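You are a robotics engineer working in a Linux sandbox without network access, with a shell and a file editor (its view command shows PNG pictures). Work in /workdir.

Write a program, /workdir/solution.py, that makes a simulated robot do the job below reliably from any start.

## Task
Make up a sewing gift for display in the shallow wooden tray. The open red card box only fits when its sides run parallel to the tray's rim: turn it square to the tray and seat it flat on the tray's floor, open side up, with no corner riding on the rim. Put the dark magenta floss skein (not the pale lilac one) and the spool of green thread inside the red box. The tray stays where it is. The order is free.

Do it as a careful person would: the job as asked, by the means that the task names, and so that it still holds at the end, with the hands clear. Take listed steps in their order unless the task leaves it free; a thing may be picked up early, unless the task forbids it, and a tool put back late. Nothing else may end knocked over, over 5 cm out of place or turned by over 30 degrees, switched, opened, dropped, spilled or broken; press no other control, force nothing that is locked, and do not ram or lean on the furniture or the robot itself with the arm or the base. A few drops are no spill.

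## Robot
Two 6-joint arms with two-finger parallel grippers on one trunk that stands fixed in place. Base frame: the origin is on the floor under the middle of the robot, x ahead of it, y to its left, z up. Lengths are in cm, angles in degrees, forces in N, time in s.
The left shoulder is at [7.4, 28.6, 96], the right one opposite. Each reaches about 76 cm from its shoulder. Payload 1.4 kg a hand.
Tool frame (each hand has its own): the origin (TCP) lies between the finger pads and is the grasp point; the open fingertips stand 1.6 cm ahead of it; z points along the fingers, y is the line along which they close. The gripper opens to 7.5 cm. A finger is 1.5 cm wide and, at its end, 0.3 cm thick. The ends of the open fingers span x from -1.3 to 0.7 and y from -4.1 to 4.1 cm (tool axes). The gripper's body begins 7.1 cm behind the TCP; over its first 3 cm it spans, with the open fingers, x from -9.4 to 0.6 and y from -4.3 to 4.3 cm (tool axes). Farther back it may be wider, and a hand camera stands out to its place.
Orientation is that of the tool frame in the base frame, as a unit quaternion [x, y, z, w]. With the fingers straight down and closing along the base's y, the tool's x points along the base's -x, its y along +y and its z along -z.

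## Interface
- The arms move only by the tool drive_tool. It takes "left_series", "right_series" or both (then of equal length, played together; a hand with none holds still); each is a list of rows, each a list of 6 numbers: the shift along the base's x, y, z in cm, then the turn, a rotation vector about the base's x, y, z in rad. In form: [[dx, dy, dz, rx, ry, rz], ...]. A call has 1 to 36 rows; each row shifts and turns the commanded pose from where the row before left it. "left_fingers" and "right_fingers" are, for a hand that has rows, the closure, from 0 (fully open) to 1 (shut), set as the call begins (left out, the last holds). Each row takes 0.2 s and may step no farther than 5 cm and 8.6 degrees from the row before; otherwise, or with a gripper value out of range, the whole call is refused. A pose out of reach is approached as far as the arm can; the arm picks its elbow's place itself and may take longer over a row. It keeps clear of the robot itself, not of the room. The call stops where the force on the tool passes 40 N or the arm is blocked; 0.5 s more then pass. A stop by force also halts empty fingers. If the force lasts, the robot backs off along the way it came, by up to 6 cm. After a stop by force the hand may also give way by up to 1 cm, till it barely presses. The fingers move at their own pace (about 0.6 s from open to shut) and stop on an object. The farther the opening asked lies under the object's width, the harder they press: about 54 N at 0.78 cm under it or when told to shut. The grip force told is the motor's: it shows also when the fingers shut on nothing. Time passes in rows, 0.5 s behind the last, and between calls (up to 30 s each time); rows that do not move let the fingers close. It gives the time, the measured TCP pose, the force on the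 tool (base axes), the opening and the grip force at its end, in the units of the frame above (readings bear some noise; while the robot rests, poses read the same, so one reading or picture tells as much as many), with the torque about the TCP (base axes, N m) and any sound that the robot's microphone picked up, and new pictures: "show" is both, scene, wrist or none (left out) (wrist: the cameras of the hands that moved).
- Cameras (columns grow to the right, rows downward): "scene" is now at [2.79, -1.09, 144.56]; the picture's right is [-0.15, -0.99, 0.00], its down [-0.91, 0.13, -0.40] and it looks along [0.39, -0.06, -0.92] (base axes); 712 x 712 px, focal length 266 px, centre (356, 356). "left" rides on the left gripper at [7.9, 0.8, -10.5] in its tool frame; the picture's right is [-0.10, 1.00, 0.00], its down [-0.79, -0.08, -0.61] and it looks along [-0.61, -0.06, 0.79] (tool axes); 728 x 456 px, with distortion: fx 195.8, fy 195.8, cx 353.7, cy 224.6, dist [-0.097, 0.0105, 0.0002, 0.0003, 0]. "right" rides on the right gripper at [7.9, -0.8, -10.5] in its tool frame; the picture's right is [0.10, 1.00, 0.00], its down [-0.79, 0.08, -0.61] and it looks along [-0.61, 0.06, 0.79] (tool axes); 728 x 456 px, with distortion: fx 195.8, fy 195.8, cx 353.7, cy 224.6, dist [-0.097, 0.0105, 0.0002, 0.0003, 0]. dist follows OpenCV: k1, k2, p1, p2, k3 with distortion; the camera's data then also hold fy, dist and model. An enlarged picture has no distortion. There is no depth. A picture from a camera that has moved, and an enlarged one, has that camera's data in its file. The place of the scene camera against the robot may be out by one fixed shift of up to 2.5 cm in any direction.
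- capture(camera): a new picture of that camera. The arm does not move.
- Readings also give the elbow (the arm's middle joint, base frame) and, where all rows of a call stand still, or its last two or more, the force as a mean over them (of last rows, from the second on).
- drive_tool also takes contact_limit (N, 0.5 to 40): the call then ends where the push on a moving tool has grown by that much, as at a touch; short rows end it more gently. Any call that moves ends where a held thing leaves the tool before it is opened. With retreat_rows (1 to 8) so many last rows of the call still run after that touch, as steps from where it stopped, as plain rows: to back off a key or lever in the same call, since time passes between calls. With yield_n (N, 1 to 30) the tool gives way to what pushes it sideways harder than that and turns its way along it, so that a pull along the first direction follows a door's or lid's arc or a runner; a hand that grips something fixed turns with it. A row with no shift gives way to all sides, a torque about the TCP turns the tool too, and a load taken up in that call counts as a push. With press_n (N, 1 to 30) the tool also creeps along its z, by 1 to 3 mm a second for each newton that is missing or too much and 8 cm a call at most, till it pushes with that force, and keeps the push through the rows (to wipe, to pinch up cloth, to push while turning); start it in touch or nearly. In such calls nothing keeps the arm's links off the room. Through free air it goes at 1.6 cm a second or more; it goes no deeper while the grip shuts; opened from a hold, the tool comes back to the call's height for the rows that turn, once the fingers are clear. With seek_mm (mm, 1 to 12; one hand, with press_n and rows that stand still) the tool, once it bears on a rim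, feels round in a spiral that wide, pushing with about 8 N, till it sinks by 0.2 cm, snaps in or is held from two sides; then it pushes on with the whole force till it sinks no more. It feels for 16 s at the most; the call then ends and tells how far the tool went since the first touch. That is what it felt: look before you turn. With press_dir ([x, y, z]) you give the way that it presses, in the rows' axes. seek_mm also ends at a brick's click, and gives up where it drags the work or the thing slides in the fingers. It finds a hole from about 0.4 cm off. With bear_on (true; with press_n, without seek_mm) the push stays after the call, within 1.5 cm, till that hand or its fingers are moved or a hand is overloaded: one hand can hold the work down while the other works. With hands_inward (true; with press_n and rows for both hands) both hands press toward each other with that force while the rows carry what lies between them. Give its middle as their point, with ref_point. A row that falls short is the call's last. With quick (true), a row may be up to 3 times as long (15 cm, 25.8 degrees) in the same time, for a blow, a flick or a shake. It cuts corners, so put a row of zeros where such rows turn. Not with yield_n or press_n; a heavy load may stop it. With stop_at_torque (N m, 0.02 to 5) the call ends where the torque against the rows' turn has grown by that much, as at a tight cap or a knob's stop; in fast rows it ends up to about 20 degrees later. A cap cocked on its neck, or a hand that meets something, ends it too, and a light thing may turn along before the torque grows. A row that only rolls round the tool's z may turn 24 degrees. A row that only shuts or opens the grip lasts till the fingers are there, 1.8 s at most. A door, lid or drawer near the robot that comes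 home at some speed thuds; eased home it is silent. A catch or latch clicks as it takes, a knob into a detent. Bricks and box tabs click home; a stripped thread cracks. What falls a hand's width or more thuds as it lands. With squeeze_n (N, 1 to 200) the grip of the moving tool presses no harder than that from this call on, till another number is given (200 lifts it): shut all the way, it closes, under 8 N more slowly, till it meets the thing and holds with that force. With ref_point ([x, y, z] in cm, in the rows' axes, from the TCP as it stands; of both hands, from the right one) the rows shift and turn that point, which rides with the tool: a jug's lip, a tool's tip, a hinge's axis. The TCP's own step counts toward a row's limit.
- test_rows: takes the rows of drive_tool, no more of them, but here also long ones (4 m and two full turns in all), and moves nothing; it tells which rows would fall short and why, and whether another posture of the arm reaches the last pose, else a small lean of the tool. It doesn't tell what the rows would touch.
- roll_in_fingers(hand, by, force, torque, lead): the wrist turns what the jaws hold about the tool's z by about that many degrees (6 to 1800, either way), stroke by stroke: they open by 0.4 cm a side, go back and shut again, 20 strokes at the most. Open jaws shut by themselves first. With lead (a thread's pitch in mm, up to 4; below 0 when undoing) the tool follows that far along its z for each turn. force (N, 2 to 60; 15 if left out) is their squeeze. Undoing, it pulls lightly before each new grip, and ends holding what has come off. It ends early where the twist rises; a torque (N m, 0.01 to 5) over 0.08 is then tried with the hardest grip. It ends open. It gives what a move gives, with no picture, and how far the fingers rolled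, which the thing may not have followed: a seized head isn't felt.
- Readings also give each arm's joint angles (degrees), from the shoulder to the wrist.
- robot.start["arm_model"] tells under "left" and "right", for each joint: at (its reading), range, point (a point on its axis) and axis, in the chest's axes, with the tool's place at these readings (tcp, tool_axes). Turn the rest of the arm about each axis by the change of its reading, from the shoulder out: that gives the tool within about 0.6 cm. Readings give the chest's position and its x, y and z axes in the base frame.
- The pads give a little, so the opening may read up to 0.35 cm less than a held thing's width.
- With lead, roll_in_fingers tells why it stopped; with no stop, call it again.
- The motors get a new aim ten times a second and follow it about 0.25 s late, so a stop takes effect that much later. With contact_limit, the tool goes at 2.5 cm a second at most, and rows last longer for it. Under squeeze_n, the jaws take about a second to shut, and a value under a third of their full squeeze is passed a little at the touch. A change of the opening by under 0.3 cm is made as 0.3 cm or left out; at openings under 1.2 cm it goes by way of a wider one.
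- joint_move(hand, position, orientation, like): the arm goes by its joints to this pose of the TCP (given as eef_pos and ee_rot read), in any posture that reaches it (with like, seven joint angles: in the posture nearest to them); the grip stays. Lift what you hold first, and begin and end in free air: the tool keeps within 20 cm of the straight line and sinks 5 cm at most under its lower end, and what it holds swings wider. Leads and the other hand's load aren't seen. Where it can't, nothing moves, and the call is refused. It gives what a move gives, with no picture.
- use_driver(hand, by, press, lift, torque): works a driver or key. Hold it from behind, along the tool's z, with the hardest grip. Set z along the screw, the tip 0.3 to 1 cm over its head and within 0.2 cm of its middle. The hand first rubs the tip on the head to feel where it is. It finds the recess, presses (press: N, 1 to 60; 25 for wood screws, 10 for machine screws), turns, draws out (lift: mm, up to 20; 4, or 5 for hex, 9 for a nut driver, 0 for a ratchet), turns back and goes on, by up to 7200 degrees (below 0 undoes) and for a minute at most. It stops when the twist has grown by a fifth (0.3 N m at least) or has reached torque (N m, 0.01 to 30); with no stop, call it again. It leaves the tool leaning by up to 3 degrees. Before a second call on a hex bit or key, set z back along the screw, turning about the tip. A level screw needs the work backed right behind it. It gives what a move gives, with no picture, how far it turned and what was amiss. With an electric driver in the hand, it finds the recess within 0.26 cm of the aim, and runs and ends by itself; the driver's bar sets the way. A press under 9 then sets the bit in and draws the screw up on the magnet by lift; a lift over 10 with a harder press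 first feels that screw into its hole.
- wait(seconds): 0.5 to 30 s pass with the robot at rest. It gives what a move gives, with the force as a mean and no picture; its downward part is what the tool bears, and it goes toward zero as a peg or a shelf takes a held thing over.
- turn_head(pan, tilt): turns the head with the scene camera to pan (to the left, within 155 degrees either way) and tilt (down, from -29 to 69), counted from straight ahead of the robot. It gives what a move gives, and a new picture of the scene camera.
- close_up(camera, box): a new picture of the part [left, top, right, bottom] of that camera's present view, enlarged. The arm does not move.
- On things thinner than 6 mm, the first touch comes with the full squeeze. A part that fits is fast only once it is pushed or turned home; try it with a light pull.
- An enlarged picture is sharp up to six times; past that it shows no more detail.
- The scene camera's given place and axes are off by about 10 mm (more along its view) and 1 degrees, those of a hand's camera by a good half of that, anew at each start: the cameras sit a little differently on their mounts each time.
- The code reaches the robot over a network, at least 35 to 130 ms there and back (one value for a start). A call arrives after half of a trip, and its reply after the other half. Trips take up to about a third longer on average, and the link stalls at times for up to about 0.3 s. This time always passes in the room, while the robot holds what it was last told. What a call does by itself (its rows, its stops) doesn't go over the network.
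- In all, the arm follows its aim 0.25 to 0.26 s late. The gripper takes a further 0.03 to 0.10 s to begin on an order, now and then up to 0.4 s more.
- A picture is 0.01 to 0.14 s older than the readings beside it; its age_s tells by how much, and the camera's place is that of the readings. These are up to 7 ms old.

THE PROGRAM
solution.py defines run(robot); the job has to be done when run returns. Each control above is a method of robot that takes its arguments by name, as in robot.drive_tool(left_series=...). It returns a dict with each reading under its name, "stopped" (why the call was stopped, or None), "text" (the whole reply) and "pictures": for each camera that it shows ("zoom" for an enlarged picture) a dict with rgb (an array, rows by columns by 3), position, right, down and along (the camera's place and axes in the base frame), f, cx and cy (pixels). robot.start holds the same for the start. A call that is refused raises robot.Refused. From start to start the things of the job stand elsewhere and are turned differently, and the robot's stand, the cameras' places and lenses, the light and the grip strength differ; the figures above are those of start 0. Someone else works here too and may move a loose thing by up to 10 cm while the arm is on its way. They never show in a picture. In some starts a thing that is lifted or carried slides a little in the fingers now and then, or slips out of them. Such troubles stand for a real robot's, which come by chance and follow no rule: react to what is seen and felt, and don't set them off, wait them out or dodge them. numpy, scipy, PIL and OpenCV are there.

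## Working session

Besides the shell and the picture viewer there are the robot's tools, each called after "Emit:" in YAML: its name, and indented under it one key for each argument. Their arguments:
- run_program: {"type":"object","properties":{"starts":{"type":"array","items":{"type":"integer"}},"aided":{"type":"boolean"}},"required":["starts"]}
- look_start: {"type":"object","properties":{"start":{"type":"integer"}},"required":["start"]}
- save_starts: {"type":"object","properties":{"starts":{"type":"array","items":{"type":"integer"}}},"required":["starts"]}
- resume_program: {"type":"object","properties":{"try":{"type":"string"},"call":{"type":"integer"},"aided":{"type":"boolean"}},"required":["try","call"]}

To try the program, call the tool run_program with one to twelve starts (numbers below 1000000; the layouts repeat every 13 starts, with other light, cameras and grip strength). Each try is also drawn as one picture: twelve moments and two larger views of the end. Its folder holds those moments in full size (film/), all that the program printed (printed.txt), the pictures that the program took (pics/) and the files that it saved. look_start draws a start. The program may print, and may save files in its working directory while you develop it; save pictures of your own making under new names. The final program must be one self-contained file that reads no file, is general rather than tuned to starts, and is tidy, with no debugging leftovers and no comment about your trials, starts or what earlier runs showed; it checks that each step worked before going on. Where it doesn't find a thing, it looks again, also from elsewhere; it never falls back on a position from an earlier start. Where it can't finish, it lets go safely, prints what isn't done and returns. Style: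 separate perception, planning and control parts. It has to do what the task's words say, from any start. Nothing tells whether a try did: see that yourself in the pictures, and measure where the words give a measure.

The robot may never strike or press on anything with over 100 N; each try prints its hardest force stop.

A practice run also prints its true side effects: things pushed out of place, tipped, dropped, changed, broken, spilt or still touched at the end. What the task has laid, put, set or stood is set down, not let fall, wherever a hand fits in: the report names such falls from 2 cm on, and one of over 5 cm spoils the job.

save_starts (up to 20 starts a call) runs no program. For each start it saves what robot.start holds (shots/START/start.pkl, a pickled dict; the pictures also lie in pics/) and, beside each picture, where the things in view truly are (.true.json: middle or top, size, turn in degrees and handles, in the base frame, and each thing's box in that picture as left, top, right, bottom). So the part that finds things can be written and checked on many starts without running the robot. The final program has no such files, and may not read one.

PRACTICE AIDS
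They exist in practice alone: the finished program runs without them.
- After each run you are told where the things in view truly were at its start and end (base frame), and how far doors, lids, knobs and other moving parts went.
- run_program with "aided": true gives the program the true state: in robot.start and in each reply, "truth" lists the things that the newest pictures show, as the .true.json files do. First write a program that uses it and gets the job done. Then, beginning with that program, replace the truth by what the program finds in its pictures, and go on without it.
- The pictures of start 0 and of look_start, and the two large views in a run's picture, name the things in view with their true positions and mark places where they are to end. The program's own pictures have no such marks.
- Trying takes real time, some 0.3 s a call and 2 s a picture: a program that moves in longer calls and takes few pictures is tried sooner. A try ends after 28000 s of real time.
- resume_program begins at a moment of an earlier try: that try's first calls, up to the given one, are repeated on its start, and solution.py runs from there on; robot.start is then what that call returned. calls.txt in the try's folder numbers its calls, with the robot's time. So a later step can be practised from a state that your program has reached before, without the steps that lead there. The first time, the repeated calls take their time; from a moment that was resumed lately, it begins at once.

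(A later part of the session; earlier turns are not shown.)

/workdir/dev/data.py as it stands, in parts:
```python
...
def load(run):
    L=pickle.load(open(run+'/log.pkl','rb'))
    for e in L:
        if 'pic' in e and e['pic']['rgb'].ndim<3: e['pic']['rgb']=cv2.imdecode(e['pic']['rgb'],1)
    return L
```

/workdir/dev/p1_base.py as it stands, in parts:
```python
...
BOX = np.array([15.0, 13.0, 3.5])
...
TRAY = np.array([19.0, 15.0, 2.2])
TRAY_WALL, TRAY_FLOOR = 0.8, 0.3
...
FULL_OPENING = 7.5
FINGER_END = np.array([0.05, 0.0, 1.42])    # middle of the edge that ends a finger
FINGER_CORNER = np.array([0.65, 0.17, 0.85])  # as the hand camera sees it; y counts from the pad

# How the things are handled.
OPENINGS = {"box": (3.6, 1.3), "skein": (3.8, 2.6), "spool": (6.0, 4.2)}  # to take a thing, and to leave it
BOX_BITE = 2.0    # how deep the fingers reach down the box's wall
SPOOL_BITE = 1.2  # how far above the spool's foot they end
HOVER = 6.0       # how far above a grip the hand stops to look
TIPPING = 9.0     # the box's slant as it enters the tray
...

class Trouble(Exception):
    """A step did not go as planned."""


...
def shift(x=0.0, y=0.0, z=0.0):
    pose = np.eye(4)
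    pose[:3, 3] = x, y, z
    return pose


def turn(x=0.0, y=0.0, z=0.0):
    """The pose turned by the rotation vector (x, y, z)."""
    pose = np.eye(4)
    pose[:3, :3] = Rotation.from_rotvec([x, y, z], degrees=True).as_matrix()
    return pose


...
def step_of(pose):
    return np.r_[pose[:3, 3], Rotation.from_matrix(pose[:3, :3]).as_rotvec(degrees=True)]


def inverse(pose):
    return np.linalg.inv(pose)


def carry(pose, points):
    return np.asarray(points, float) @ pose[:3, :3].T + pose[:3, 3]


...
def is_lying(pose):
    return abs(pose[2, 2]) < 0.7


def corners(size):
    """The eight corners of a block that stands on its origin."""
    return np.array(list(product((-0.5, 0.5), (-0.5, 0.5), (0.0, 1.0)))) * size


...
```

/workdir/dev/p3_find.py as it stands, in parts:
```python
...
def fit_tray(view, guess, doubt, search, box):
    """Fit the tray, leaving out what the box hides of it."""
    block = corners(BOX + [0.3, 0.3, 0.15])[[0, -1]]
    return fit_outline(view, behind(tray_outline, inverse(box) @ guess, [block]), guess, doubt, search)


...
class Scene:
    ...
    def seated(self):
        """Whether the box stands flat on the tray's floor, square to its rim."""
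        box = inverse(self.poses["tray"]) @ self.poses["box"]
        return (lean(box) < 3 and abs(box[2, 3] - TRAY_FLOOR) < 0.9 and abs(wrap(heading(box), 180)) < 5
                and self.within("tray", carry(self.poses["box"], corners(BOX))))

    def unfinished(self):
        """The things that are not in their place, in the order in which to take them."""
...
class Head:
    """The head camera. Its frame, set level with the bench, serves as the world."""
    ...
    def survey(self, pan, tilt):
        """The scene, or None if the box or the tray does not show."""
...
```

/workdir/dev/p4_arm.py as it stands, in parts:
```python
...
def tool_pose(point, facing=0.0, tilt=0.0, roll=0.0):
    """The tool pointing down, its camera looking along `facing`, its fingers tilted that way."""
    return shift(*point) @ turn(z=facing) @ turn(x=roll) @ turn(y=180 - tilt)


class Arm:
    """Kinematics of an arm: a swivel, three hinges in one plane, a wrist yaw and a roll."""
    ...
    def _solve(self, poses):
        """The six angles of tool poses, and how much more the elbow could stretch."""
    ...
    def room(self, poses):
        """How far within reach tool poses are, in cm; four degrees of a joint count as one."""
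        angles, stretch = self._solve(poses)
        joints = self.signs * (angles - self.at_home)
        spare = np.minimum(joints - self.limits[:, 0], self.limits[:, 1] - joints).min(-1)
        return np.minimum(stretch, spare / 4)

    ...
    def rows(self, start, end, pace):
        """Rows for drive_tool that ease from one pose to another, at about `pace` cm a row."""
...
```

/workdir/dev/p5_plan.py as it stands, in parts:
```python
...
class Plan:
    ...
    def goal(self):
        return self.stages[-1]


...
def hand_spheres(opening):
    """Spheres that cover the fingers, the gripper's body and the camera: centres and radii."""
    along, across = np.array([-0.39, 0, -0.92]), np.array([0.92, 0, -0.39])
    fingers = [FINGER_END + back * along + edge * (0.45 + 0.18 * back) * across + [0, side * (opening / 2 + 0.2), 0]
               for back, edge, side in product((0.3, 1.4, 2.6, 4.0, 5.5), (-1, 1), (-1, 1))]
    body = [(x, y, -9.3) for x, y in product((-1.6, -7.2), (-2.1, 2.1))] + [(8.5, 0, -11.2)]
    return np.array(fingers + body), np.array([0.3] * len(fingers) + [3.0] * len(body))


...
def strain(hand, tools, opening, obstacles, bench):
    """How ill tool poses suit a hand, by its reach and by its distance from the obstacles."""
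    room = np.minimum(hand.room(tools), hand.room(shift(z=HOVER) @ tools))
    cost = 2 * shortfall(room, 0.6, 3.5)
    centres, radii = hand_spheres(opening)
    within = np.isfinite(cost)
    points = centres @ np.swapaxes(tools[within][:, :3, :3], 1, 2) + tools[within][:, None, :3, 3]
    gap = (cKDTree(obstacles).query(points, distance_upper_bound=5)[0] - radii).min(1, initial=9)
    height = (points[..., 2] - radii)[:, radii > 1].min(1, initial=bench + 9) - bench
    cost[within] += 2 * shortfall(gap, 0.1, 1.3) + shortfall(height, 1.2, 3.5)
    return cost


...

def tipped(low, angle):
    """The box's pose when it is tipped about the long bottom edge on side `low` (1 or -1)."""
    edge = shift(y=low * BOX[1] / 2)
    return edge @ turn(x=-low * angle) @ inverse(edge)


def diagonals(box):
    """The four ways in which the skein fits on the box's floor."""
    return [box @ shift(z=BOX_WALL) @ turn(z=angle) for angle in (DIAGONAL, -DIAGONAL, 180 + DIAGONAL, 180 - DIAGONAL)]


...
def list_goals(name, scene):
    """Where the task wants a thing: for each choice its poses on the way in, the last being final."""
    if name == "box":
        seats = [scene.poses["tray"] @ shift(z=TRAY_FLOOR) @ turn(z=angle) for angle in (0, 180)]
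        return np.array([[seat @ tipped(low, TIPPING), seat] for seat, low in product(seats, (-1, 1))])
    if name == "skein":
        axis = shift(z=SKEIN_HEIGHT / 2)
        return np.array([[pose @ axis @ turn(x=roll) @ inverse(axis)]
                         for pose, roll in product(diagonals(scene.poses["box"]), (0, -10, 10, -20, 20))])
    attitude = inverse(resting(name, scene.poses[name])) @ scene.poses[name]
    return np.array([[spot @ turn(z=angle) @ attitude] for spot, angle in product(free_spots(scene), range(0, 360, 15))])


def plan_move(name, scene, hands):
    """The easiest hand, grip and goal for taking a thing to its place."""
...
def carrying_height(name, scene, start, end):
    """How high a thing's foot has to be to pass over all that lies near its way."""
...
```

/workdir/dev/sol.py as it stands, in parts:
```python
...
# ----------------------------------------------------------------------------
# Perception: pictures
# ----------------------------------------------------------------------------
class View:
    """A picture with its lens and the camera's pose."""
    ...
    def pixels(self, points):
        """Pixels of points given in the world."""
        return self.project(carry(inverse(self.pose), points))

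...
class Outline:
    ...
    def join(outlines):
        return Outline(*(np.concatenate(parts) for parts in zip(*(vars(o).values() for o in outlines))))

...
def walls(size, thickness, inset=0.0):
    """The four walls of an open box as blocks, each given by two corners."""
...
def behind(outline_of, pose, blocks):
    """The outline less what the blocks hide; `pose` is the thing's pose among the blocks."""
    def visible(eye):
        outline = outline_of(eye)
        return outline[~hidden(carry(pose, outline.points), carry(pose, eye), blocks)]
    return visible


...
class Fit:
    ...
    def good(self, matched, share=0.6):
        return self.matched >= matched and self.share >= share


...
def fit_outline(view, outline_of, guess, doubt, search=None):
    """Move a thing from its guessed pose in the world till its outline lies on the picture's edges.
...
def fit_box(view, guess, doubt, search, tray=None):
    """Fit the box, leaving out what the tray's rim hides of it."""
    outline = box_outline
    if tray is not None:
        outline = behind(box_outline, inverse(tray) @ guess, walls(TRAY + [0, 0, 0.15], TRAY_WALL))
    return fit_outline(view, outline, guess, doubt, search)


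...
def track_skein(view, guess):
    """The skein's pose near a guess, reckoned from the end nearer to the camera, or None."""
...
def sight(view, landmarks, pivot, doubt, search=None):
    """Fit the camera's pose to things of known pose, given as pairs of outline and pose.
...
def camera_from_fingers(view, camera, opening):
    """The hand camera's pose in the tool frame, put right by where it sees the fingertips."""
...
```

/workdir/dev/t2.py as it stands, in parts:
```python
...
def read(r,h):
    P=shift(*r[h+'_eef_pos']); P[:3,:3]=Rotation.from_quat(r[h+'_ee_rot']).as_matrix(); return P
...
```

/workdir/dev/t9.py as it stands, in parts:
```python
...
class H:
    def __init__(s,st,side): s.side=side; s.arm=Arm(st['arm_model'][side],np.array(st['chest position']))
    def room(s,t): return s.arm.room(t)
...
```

```bash
cd /workdir; python3 - <<'E'
s=open('dev/p4_arm.py').read()
s=s.replace('''        """How far within reach tool poses are, in cm; four degrees of a joint count as one."""''','''        """How far tool poses are within reach and clear of the trunk, in cm; four degrees of a joint count as one."""''')
s=s.replace("        return np.minimum(stretch, spare / 4)","        ahead = poses[..., 0, :3] @ HAND_CAMERA + poses[..., 0, 3] - TRUNK_FRONT\n        return np.minimum(np.minimum(stretch, spare / 4), ahead)")
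open('dev/p4_arm.py','w').write(s)
s=open('dev/p1_base.py').read()
s=s.replace("# as the hand camera sees it; y counts from the pad\n","# as the hand camera sees it; y counts from the pad\nHAND_CAMERA = np.array([8.5, 0.0, -11.2])\nTRUNK_FRONT = 24.0  # the hand camera stays ahead of this x while the hand is low\n")
s=s.replace("def inverse(pose)",'''def raised(pose, height):
    return shift(z=height) @ pose


def inverse(pose)''')
open('dev/p1_base.py','w').write(s)
s=open('dev/p5_plan.py').read()
s=s.replace("[(8.5, 0, -11.2)]","[HAND_CAMERA]").replace("hand.room(shift(z=HOVER) @ tools)","hand.room(raised(tools, HOVER))")
a=s.index('def tipped'); b=s.index('def diagonals')
s=s[:a]+'''def entering(low, angle, gap, rise):
    """The box's pose against its seat while it goes in, tipped about its long bottom edge on side `low`.

    That edge is `rise` above the tray's floor, and the wall over it stands `gap` off the rim.
    """
    leaning = max(TRAY[2] - TRAY_FLOOR - rise, 0) * np.tan(np.radians(angle))
    edge = TRAY[1] / 2 - TRAY_WALL - gap - leaning
    return shift(0, low * edge, rise) @ turn(x=-low * angle) @ shift(y=-low * BOX[1] / 2)


'''+s[b:]
s=s.replace("seat @ tipped(low, TIPPING)","seat @ entering(low, TIPPING, 1.0, 0.7)")
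open('dev/p5_plan.py','w').write(s)
E
cat > dev/p6_control.py <<'E'
# ----------------------------------------------------------------------------
# Control: a hand
# ----------------------------------------------------------------------------

class Hand:
    """An arm with its gripper and camera.

    Its readings are off, so its pose in the world is taken to be offset @ reading @ mounting,
    and these two are learnt anew whenever its camera sights a thing of known pose.
    """

    def __init__(self, robot, side):
        self.robot, self.side = robot, side
        self.outward = 1 if side == "left" else -1
        self.arm = Arm(robot.start["arm_model"][side], np.array(robot.start["chest position"]))
        self.errors = np.eye(4), np.eye(4)
        self.camera_error = np.eye(4)
        self.held = None  # the pose of the held thing in the tool frame
        self.note(robot.start)

    def note(self, reply):
        self.reading = shift(*reply[f"{self.side}_eef_pos"])
        self.reading[:3, :3] = Rotation.from_quat(reply[f"{self.side}_ee_rot"]).as_matrix()
        self.opening = reply[f"{self.side}_gripper_width"]

    @property
    def pose(self):
        return self.errors[0] @ self.reading @ self.errors[1]

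    def as_read(self, poses):
        return inverse(self.errors[0]) @ poses @ inverse(self.errors[1])

    def room(self, poses):
        return self.arm.room(self.as_read(poses))

    def look(self):
        view = View(self.robot.capture(camera=self.side)["pictures"][self.side])
        view.pose = self.pose @ self.camera_error @ inverse(self.reading) @ view.pose
        return view

    def learn(self, view, camera):
        """Take it that the view's camera truly has this pose."""
        tool, mounting = camera @ inverse(view.pose) @ self.pose, np.eye(4)
        mounting[:3, :3] = self.reading[:3, :3].T @ tool[:3, :3]
        self.errors = shift(*(tool - self.reading)[:3, 3]), mounting
        view.pose = camera

    def find_camera(self):
        """Measure where the camera sits by the fingertips, seen against the bare bench."""
        plain = View(self.robot.start["pictures"][self.side])
        middle = plain.size / 2 - [10, 18]
        box = [float(edge) for edge in (*(middle - [80, 50]), *(middle + [80, 50]))]
        for x, y in ((38, 44), (38, 52), (42, 34), (42, 20)):
            self.go(tool_pose((x, self.outward * y, 92)), opening=FULL_OPENING)
            view = View(self.robot.close_up(camera=self.side, box=box)["pictures"]["zoom"])
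            told = inverse(self.reading) @ view.pose
            found = camera_from_fingers(view, told, self.opening)
            if found is not None:
                self.camera_error = found @ inverse(told)
                return

    def drive(self, rows, opening=None, **options):
        if opening is not None:
            options[f"{self.side}_fingers"] = 1 - opening / FULL_OPENING
        for first in range(0, len(rows), 36):
            reply = self.robot.drive_tool(**{f"{self.side}_series": rows[first:first + 36]}, **options)
            self.note(reply)
            if reply["stopped"]:
                raise Trouble(f"the {self.side} hand was stopped: {reply['stopped']}")

    def go(self, reading, pace=3.0, **options):
        self.drive(self.arm.rows(self.reading, reading, pace) + [STILL], **options)

    def move(self, pose, pace=3.0, **options):
        self.go(self.as_read(pose), pace, **options)

    def place(self, pose, within=0.2, tries=3):
        """Move gently, and then make up for what the soft joints fall short."""
        for _ in range(tries):
            miss = step_of(inverse(self.pose) @ pose)
            if np.linalg.norm(miss[:3]) < within and np.linalg.norm(miss[3:]) < 4 * within:
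                break
            self.move(pose, 0.6, contact_limit=GUARD)
        if np.linalg.norm((self.pose - pose)[:3, 3]) > 1.5:
            raise Trouble(f"the {self.side} hand does not get where it should")

    def touch_down(self, pose, beyond=0.8):
        """Sink on to a pose in short steps till something bears the hand, at most `beyond` below it."""
        if self.pose[2, 3] > pose[2, 3] + 1.2:
            self.move(raised(pose, 0.7), 0.5, contact_limit=GUARD)
        stalls = 0
        while self.pose[2, 3] > pose[2, 3] - beyond + 0.2:
            before = self.pose[2, 3]
            self.move(raised(pose, before - 0.5 - pose[2, 3]), 0.25, contact_limit=GUARD)
            stalls = stalls + 1 if self.pose[2, 3] > before - 0.2 else 0
            if stalls > (0 if self.pose[2, 3] < pose[2, 3] + 0.4 else 2):
                return True
        return False

    def set_fingers(self, opening, **options):
        self.drive([STILL] * 6, opening, **options)

    def park(self, spread=0.0):
        """Stand aside, out of the head camera's way, with the hand camera on the bench."""
        self.go(tool_pose((30 - spread / 2, self.outward * (43 + spread), 98), -40 * self.outward, 35),
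                opening=FULL_OPENING)


# ----------------------------------------------------------------------------
# Control: keeping the hand and the things in sight
# ----------------------------------------------------------------------------

def check_unmoved(name, seen, known):
    change = step_of(inverse(known) @ seen)
    if np.linalg.norm(change[:3]) > 2.2 or (name != "spool" and abs(change[5]) > 7):
        raise Trouble(f"the {name} is no longer where it was")


def take_bearings(hand, scene):
    """Learn the errors of a parked hand from the box, and then from the box and the tray together."""
    view, box, tray = hand.look(), scene.poses["box"], scene.poses["tray"]
    box_mark = behind(box_outline, inverse(tray) @ box, walls(TRAY + [0, 0, 0.15], TRAY_WALL)), box
    tray_mark = behind(tray_outline, inverse(box) @ tray, [corners(BOX + [0.3, 0.3, 0.15])[[0, -1]]]), tray
    for marks, doubt, search in (([box_mark], (2.5, 4), 45), ([box_mark, tray_mark], (1, 1.5), None)):
        fit = sight(view, marks, hand.pose[:3, 3], doubt, search)
        if not fit.good(25, 0.5):
            raise Trouble(f"the {hand.side} hand's camera does not show the box and the tray")
        hand.learn(view, fit.pose)
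    return view


def sight_box(hand, scene):
    """Learn the hand's errors from a look at the box, which must be where it was."""
    view, box = hand.look(), scene.poses["box"]
    fit = fit_box(view, box, [2, 2, 0.7, 1.5, 1.5, 5], 30, scene.poses["tray"])
    if not fit.good(25, 0.55):
        raise Trouble("the box does not show where it was")
    check_unmoved("box", fit.pose, box)
    hand.learn(view, box @ inverse(fit.pose) @ view.pose)
    return view


def sight_tray(hand, scene):
    view, tray = hand.look(), scene.poses["tray"]
    fit = fit_tray(view, tray, [0.6, 0.6, 0.5, 1, 1, 1], None, scene.poses["box"])
    if not fit.good(35, 0.55):
        raise Trouble("the tray does not show where it was")
    hand.learn(view, tray @ inverse(fit.pose) @ view.pose)


def see_loose(name, view, guess):
    """The pose of the skein or the spool that rests near a guess."""
    if name == "skein":
        seen = track_skein(view, guess)
    else:
        doubt = [0.2, 1, 1, 10, 2, 0.1] if is_lying(guess) else [1, 1, 0.3, 1, 1, 0.1]
        fit = fit_outline(view, spool_outline, guess, doubt, 16)
        seen = fit.pose if fit.good(12, 0.35) else None
    if seen is None:
        raise Trouble(f"the {name} does not show where it was")
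    check_unmoved(name, seen, guess)
    return seen


def see_held(name, hand, view, tray=None):
    """Measure anew how the thing sits in the fingers."""
    guess = hand.pose @ hand.held
    if name == "box":
        fit = fit_box(view, guess, [0.7, 1, 1, 8, 4, 3], 25, tray)
        seen = fit.pose if fit.good(25, 0.55) else None
    elif name == "skein":
        seen = track_skein(view, guess)
    else:
        fit = fit_outline(view, spool_outline, guess, [0.5, 0.5, 0.5, 4, 4, 0.1], 12)
        seen = fit.pose if fit.good(10, 0.3) else None
    if seen is None or hand.opening < LEAST_WIDTH[name]:
        raise Trouble(f"the {name} is not in the hand as it should be")
    hand.held = inverse(hand.pose) @ seen


# ----------------------------------------------------------------------------
# Control: the steps
# ----------------------------------------------------------------------------

def take(name, plan, scene):
    """Come down on a thing, looking at it at every stage, and shut the fingers on it."""
    hand, pose = plan.hand, scene.poses[name]
    hand.move(raised(pose @ plan.grip, HOVER + 2), opening=OPENINGS[name][0])
    for height in (4.0, 2.0 if name == "skein" else 0.0, None):
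        if name == "box":
            sight_box(hand, scene)
        else:
            pose = scene.poses[name] = see_loose(name, hand.look(), pose)
        if height is not None:
            hand.place(raised(pose @ plan.grip, height))
    if name == "skein":
        hand.touch_down(pose @ plan.grip)
    else:
        hand.place(pose @ plan.grip)
    hand.set_fingers(0.0, squeeze_n=SQUEEZE[name])
    if hand.opening < LEAST_WIDTH[name]:
        raise Trouble(f"the fingers missed the {name}")
    hand.held = inverse(hand.pose) @ pose @ shift(y=0)


def bring(name, plan, scene, goal, errors=None):
    """Lift the held thing, see that it came along, and carry it level to above its goal."""
    hand = plan.hand
    start = hand.pose @ hand.held
    height = carrying_height(name, scene, start, goal)
    hand.place(raised(start, height - start[2, 3]) @ inverse(hand.held), 0.4)
    see_held(name, hand, hand.look())
    hand.errors = errors or hand.errors
    hand.move(raised(goal, height - goal[2, 3]) @ inverse(hand.held), 1.5)


def let_go(name, hand):
    hand.set_fingers(OPENINGS[name][1], squeeze_n=200)
    hand.held = None
    hand.move(raised(hand.pose, HOVER + 2), 0.7)


def seat_box(plan, scene):
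    """Put one long edge of the box into the tray, slide it up to the rim and lower the other edge."""
    hand = plan.hand
    seat = inverse(scene.poses["tray"]) @ plan.goal @ shift(x=-0.3 * np.sign(plan.grip[0, 3]))
    low = np.sign((inverse(plan.goal) @ plan.stages[0])[1, 2])
    hand.move(raised(plan.goal @ plan.grip, HOVER + 2))
    sight_tray(hand, scene)
    hand.move(raised(plan.goal @ plan.grip, HOVER - 1))
    sight_tray(hand, scene)
    at_tray = hand.errors
    hand.move(raised(hand.pose, 4))
    take("box", plan, scene)
    bring("box", plan, scene, plan.goal @ shift(y=-low), at_tray)

    def measure():
        view = hand.look()
        see_held("box", hand, view, scene.poses["tray"])
        box = hand.pose @ hand.held
        fit = fit_tray(view, scene.poses["tray"], [0.25, 0.25, 0.05, 0.15, 0.15, 0.7], None, box)
        if fit.good(15, 0.5):
            scene.poses["tray"] = fit.pose
        scene.poses["box"] = box
        print("   in seat", step_of(inverse(scene.poses["tray"] @ seat) @ box), "tray", fit.matched, round(fit.share, 2), step_of(fit.pose)[[0, 1, 2, 5]], "held", step_of(hand.held @ plan.grip))

    def target(*slant):
        return scene.poses["tray"] @ seat @ entering(low, *slant) @ inverse(hand.held)

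    for push in (0.05, 0.25, 0.45):
        for slant in ((TIPPING, 1.0, 2.8), (TIPPING, 0.8, 0.7), (TIPPING, 0.0, 0.7), (6, -push, 0.6), (3, -push, 0.5)):
            measure()
            print("  aim", slant, step_of(entering(low, *slant)))
            hand.place(target(*slant), 0.12)
        measure()
        hand.touch_down(target(0, 0.1, 0))
        measure()
        if scene.seated():
            return let_go("box", hand)
        hand.place(raised(hand.pose, 2.5), 0.4)
    raise Trouble("the box does not go down into the tray")


def put_in_box(name, plan, scene):
    hand = plan.hand
    take(name, plan, scene)
    bring(name, plan, scene, plan.goal)
    for height in (BOX[2] + 0.7, 1.8):
        see_held(name, hand, sight_box(hand, scene))
        print("   held", step_of(hand.held @ plan.grip), "off", step_of(inverse(plan.goal) @ hand.pose @ hand.held))
        hand.place(raised(plan.goal, height) @ inverse(hand.held))
    hand.touch_down(plan.goal @ inverse(hand.held))
    print("   down", step_of(inverse(plan.goal) @ hand.pose @ hand.held))
    let_go(name, hand)


def run(robot):
    head, hands = Head(robot), [Hand(robot, side) for side in ("left", "right")]
    for hand in hands:
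        hand.find_camera()
        print(hand.side, "camera", hand.camera_error[:3, 3])
        hand.park()
    tries = Counter()
    while True:
        scene = head.survey(0, 55)
        print("scene", scene.bench, {k: step_of(v) for k, v in scene.poses.items()}, scene.unfinished())
        todo = [name for name in scene.unfinished() if name in scene.poses and tries[name] < 2]
        if not todo:
            break
        name = todo[0]
        tries[name] += 1
        hand = plan_move(name, scene, hands).hand
        try:
            take_bearings(hand, scene)
            print(hand.side, "errors", hand.errors[0][:3, 3], step_of(hand.errors[1])[3:])
            plan = plan_move(name, scene, [hand])
            print("plan", name, plan.cost, step_of(plan.grip))
            seat_box(plan, scene) if name == "box" else put_in_box(name, plan, scene)
        except Trouble as trouble:
            print("TROUBLE", trouble)
            let_go(name, hand)
        hand.park()
E
python3 - <<'E'
s=open('/workdir/dev/p1_base.py').read()
s=s.replace("BOX_BITE = 2.0",'''LEAST_WIDTH = {"box": -1.0, "skein": 0.25, "spool": 1.6}  # the opening while a thing is held
SQUEEZE = {"box": 200, "skein": 25, "spool": 25}  # N
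GUARD = 20.0      # N of push that end a move near the things
BOX_BITE = 2.0''').replace("\n\nclass Trouble","STILL = [0.0] * 6\n\n\nclass Trouble",1).replace("length\n\nSTILL","length\nSTILL")
open('/workdir/dev/p1_base.py','w').write(s)
E
cat > dev/harness.py <<'E'


# ---- practice harness ----
import pickle as _pk, traceback as _tb, time as _time
np.set_printoptions(precision=2, suppress=True, linewidth=220)
_run = run


class _Log:
    def __init__(s, robot):
        s.r, s.Refused, s.log, s.n = robot, robot.Refused, [], 0
        s.start = robot.start
        s.keep('start', {}, robot.start)

    def keep(s, name, args, r):
        e = {k: v for k, v in r.items() if k != 'pictures'}
        e['pictures'] = {k: {**p, 'rgb': cv2.imencode('.png', p['rgb'])[1]} for k, p in (r.get('pictures') or {}).items()}
        s.log.append((name, args, e))

    def __getattr__(s, name):
        def call(**a):
            r = getattr(s.r, name)(**a)
            s.n += 1
            s.keep(name, a, r)
            if name == 'drive_tool':
                h = 'left' if 'left_series' in a else 'right'
                t = np.sum(a[h + '_series'], 0)
                print('      #%d t%.0f %s d%s r%s -> %s F%s w%.2f %s' % (s.n, r['clock'], h[0], t[:3], np.degrees(t[3:]).round(1), np.array(r[h + '_eef_pos']), np.array(r[h + '_contact_force']), r[h + '_gripper_width'], r['stopped'] or ''))
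            else:
                print('      #%d %s' % (s.n, name), ' '.join('%s%s y%s t%s' % (t['name'][:5], t['centre'], t['yaw'], t['tilt']) for t in r.get('truth', []) if 'centre' in t and t['name'][:3] in ('red', 'flo', 'mag', 'thr')))
            return r
        return call


def run(robot):
    log = _Log(robot)
    try:
        _run(log)
    except Exception:
        print(_tb.format_exc())
    print('cpu', _time.process_time())
    if not getattr(robot, 'replay', False):
        _pk.dump(log.log, open('log.pkl', 'wb'))
E
cat > dev/build.sh <<'E'
#!/bin/bash
cd /workdir; cat dev/p[1-9]_*.py > dev/sol.py
if [ "$1" = final ]; then cp dev/sol.py solution.py; else cat dev/sol.py dev/harness.py > solution.py; fi
python3 -c "import ast;ast.parse(open('/workdir/solution.py').read())" && python3 -m pyflakes dev/sol.py 2>/dev/null; wc -l dev/sol.py
E
chmod +x dev/build.sh; dev/build.sh; sed -n 18,60p dev/sol.py; python3 - <<'E'
import sys; sys.path.insert(0,'/workdir/dev')
from sol import *; import pickle
np.set_printoptions(precision=2, suppress=True)
for i in range(4):
    st=pickle.load(open(f'/workdir/shots/{i}/start.pkl','rb'))
    class R: start=st
    for side in('left','right'):
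        h=Hand(R,side); v=View(st['pictures'][side]); print(v.size, v.pixels(carry(h.reading,FINGER_CORNER*[1,0,1])), h.arm._solve(tool_pose((30,h.outward*43,98),-40*h.outward,35)), h.arm.room(tool_pose((38,h.outward*52,92))))
print(step_of(entering(1,9,1,0.7)),entering(1,9,1,.7)[1,2])
E
```

```text
1384 dev/sol.py
from scipy.spatial.transform import Rotation

# The things. Each has its origin in the middle of its foot, x along its length.
BOX = np.array([15.0, 13.0, 3.5])
BOX_WALL = 0.15
TRAY = np.array([19.0, 15.0, 2.2])
TRAY_WALL, TRAY_FLOOR = 0.8, 0.3
RIM_WIDTH, RIM_HEIGHT, RIM_CREASE = 0.53, 2.1, 0.45  # as the rounded rim looks
SPOOL_HEIGHT, SPOOL_RADIUS, FLANGE = 4.3, 1.42, 0.2
THREAD_RADIUS, THREAD_END = 1.23, 0.65
SKEIN_LENGTH, SKEIN_WIDTH, SKEIN_HEIGHT = 16.3, 1.3, 1.1

MAGENTA_DEPTH = 1.6  # the least ratio of blue to green in the dark skein

# The part of the bench that is searched: x from, to and y from, to.
WORK_AREA = np.array([[28.0, 76.0], [-56.0, 56.0]])

# The gripper, in its tool frame.
FULL_OPENING = 7.5
FINGER_END = np.array([0.05, 0.0, 1.42])    # middle of the edge that ends a finger
FINGER_CORNER = np.array([0.65, 0.17, 0.85])  # as the hand camera sees it; y counts from the pad
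HAND_CAMERA = np.array([8.5, 0.0, -11.2])
TRUNK_FRONT = 24.0  # the hand camera stays ahead of this x while the hand is low

# How the things are handled.
OPENINGS = {"box": (3.6, 1.3), "skein": (3.8, 2.6), "spool": (6.0, 4.2)}  # to take a thing, and to leave it
LEAST_WIDTH = {"box": -1.0, "skein": 0.25, "spool": 1.6}  # the opening while a thing is held
SQUEEZE = {"box": 200, "skein": 25, "spool": 25}  # N
GUARD = 20.0      # N of push that end a move near the things
BOX_BITE = 2.0    # how deep the fingers reach down the box's wall
SPOOL_BITE = 1.2  # how far above the spool's foot they end
HOVER = 6.0       # how far above a grip the hand stops to look
TIPPING = 9.0     # the box's slant as it enters the tray
DIAGONAL = 39.8   # the skein's angle to the box's length
STILL = [0.0] * 6


class Trouble(Exception):
    """A step did not go as planned."""


# ----------------------------------------------------------------------------
# Geometry
[728 456] [352.05 206.82] (array([ 40.85, -95.07,  96.87,  81.85, -34.49,  78.87]), np.float64(17.363695332978857)) 3.7652182755310086
[728 456] [353.43 207.69] (array([-40.85, -95.07,  96.89,  81.82,  34.49, -78.87]), np.float64(17.370506331145407)) 3.770541353772792
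[728 456] [350.97 207.16] (array([ 40.79, -95.05,  96.9 ,  81.76, -34.48,  78.8 ]), np.float64(17.368285883064004)) 3.773377456527939
[728 456] [353.38 208.26] (array([-40.86, -95.  ,  96.84,  81.81,  34.49, -78.89]), np.float64(17.353519093059766)) 3.7641916512879483
[728 456] [351.39 209.  ] (array([ 40.84, -95.08,  96.86,  81.85, -34.49,  78.86]), np.float64(17.36069178496728)) 3.757738488428693
[728 456] [354.49 208.32] (array([-40.83, -95.03,  96.82,  81.84,  34.49, -78.85]), np.float64(17.345809828072326)) 3.7556427960618173
[728 456] [353.   209.27] (array([ 40.85, -95.05,  96.83,  81.86, -34.49,  78.87]), np.float64(17.34702932750004)) 3.7585591652136507
[728 456] [355.05 207.14] (array([-40.85, -95.05,  96.81,  81.89,  34.49, -78.88]), np.float64(17.34208411457476)) 3.7544939063996914
[ 0.   -0.91  1.72 -9.    0.    0.  ] 0.15643446504023087
```

```bash
cd /workdir; wc -l dev/p*.py; grep -n "^def \|^class " dev/sol.py | awk '{print $2}' | sort | uniq -d
```

```text
  143 dev/p1_base.py
  334 dev/p2_fit.py
  371 dev/p3_find.py
   76 dev/p4_arm.py
  158 dev/p5_plan.py
  302 dev/p6_control.py
 1384 total
```

Emit:
run_program:
  starts: [0]
  aided: true

```text
start 0: the program ran to its end; ended at 233 s after 158 calls; force stops 0; side effects: none; picture: runs/006_start0/film.png
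truly, at the start (base frame, cm): red gift box middle [45.9, -28.7, 77.7], turned -78.0 degrees; floss tray top [53.5, -1.0, 76.3], turned -90.0 degrees; magenta floss skein middle [48.7, 22.9, 76.7], turned 6.0 degrees; red gift box top [45.9, -28.7, 76.1], turned -78.0 degrees; thread spool middle [42.7, -16.0, 78.1], turned 58.0 degrees; floss tray middle [53.5, -1.0, 77.1], turned -90.0 degrees
truly, at the end (base frame, cm): red gift box middle [53.5, -0.9, 78.1], turned -90.0 degrees; floss tray top [53.5, -1.0, 76.3], turned -90.0 degrees; magenta floss skein middle [53.3, -0.8, 77.2], turned -3.0 degrees; red gift box top [53.5, -0.9, 76.5], turned -90.0 degrees; thread spool middle [50.6, -4.4, 78.7], turned 58.0 degrees
truly, parts that move: cut bead organiser lid turns from 0 (shut) to 180 (open) degrees: 180 at the start, 180 to 180 on the way, 180 at the end; seed bead organiser lid turns from 0 (shut) to 180 (open) degrees: 180 at the start, 180 to 180 on the way, 180 at the end; light box power button slides from 0 (shut) to 2 (open) mm: -0 at the start, -0 to -0 on the way, -0 at the end; small hoop thumbscrew turns from 0 (shut) to 1440 (open) degrees: 0 at the start, 0 to 0 on the way, 0 at the end
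  #141 capture red g[53.5, -0.9, 78.1] y-90.0 t0 magen[53.3, -0.8, 77.2] y-3.0 t1 threa[50.5, -4.2, 84.4] y58.0 t4 floss[53.5, -1.0, 77.1] y-90.0 t0
   held [-0.1  -0.02  0.07  1.43 -2.44 -0.71] off [-0.28  0.47  5.63  3.12  0.02 -0.81]
      #142 t210 r d[ 0.27 -0.34 -1.42] r[-3.1 -0.   0.8] -> [50.49 -4.59 83.9 ] F[-4.2 -3.2 -0.5] w2.58 
      #143 t212 r d[-0.03 -0.12 -0.18] r[-0.5 -0.1  0.6] -> [50.57 -4.65 83.81] F[-6.9 -4.6  0.2] w2.58 
      #144 capture red g[53.5, -0.9, 78.1] y-90.0 t0 magen[53.3, -0.8, 77.2] y-3.0 t1 threa[50.9, -4.4, 83.0] y59.0 t4 floss[53.5, -1.0, 77.1] y-90.0 t0
   held [-0.03 -0.04 -0.02  1.49 -3.19 -0.74] off [ 0.13 -0.07  4.38  1.03 -0.86  0.23]
      #145 t214 r d[-0.1   0.11 -2.57] r[-1.   0.9 -0.2] -> [50.32 -4.59 80.91] F[-9.5 -5.2  0.6] w2.58 
      #146 t215 r d[0.15 0.05 0.33] r[ 0.4 -0.7 -0.3] -> [50.5  -4.49 80.97] F[0.9 0.6 0.4] w2.58 
      #147 t216 r d[-0.03 -0.05  0.27] r[ 0.2 -0.2 -0.3] -> [50.44 -4.52 80.72] F[ 4.   2.3 -0.3] w2.58 
      #148 t217 r d[ 0.03 -0.02 -0.58] r[ 0.1 -0.3  0. ] -> [50.35 -4.55 80.15] F[ 4.7  3.  -0.4] w2.58 
      #149 t219 r d[ 0.12  0.01 -0.5 ] r[ 0.1 -0.1  0. ] -> [50.52 -4.47 80.17] F[3.2 1.8 0.4] w2.58 
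      #150 t220 r d[-0.05 -0.07 -0.5 ] r[-0.   0.3  0. ] -> [50.63 -4.43 80.  ] F[-1.6 -0.2  0.7] w2.58 
      #151 t221 r d[-0.16 -0.11 -0.5 ] r[-0.2  0.6  0. ] -> [50.62 -4.58 79.6 ] F[0.9 1.2 0.1] w2.58 
      #152 t223 r d[-0.15  0.04 -0.5 ] r[-0.2  0.2  0.1] -> [50.55 -4.47 79.58] F[6.2 4.5 3.7] w2.58 
   down [ 0.09  0.07  0.14  0.15 -0.17  0.  ]
      #153 t225 r d[0. 0. 0.] r[0. 0. 0.] -> [50.52 -4.48 79.33] F[0.6 0.1 2. ] w4.18 
      #154 t228 r d[0. 0. 8.] r[-0.  0.  0.] -> [50.22 -4.76 85.94] F[-0.4 -1.  -2.2] w4.18 
      #155 t232 r d[-20.22 -38.24  12.06] r[ 10.7 -17.8  24.1] -> [ 29.85 -42.54  98.51] F[-0.3  3.3 -1.7] w7.48 
      #156 capture red g[53.5, -0.9, 78.1] y-90.0 t0 magen[53.3, -0.8, 77.2] y-3.0 t1 threa[50.6, -4.4, 78.7] y58.0 t0
      #157 close_up red g[53.5, -0.9, 78.1] y-90.0 t0 magen[53.3, -0.8, 77.2] y-3.0 t1 threa[50.6, -4.4, 78.7] y58.0 t0
      #158 close_up red g[53.5, -0.9, 78.1] y-90.0 t0 magen[53.3, -0.8, 77.2] y-3.0 t1 threa[50.6, -4.4, 78.7] y58.0 t0
scene 77.48776912605226 {'tray': array([55.17, -1.64, 77.49,  0.  ,  0.  , 89.72]), 'box': array([55.05, -1.55, 78.01,  0.08,  0.02, 89.93]), 'skein': array([ 56.14,  -2.11,  77.49,   0.  ,   0.  , 132.69]), 'spool': array([52.21, -4.99, 78.15,  0.02, -0.29,  0.  ])} []
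cpu 22.498889461
```

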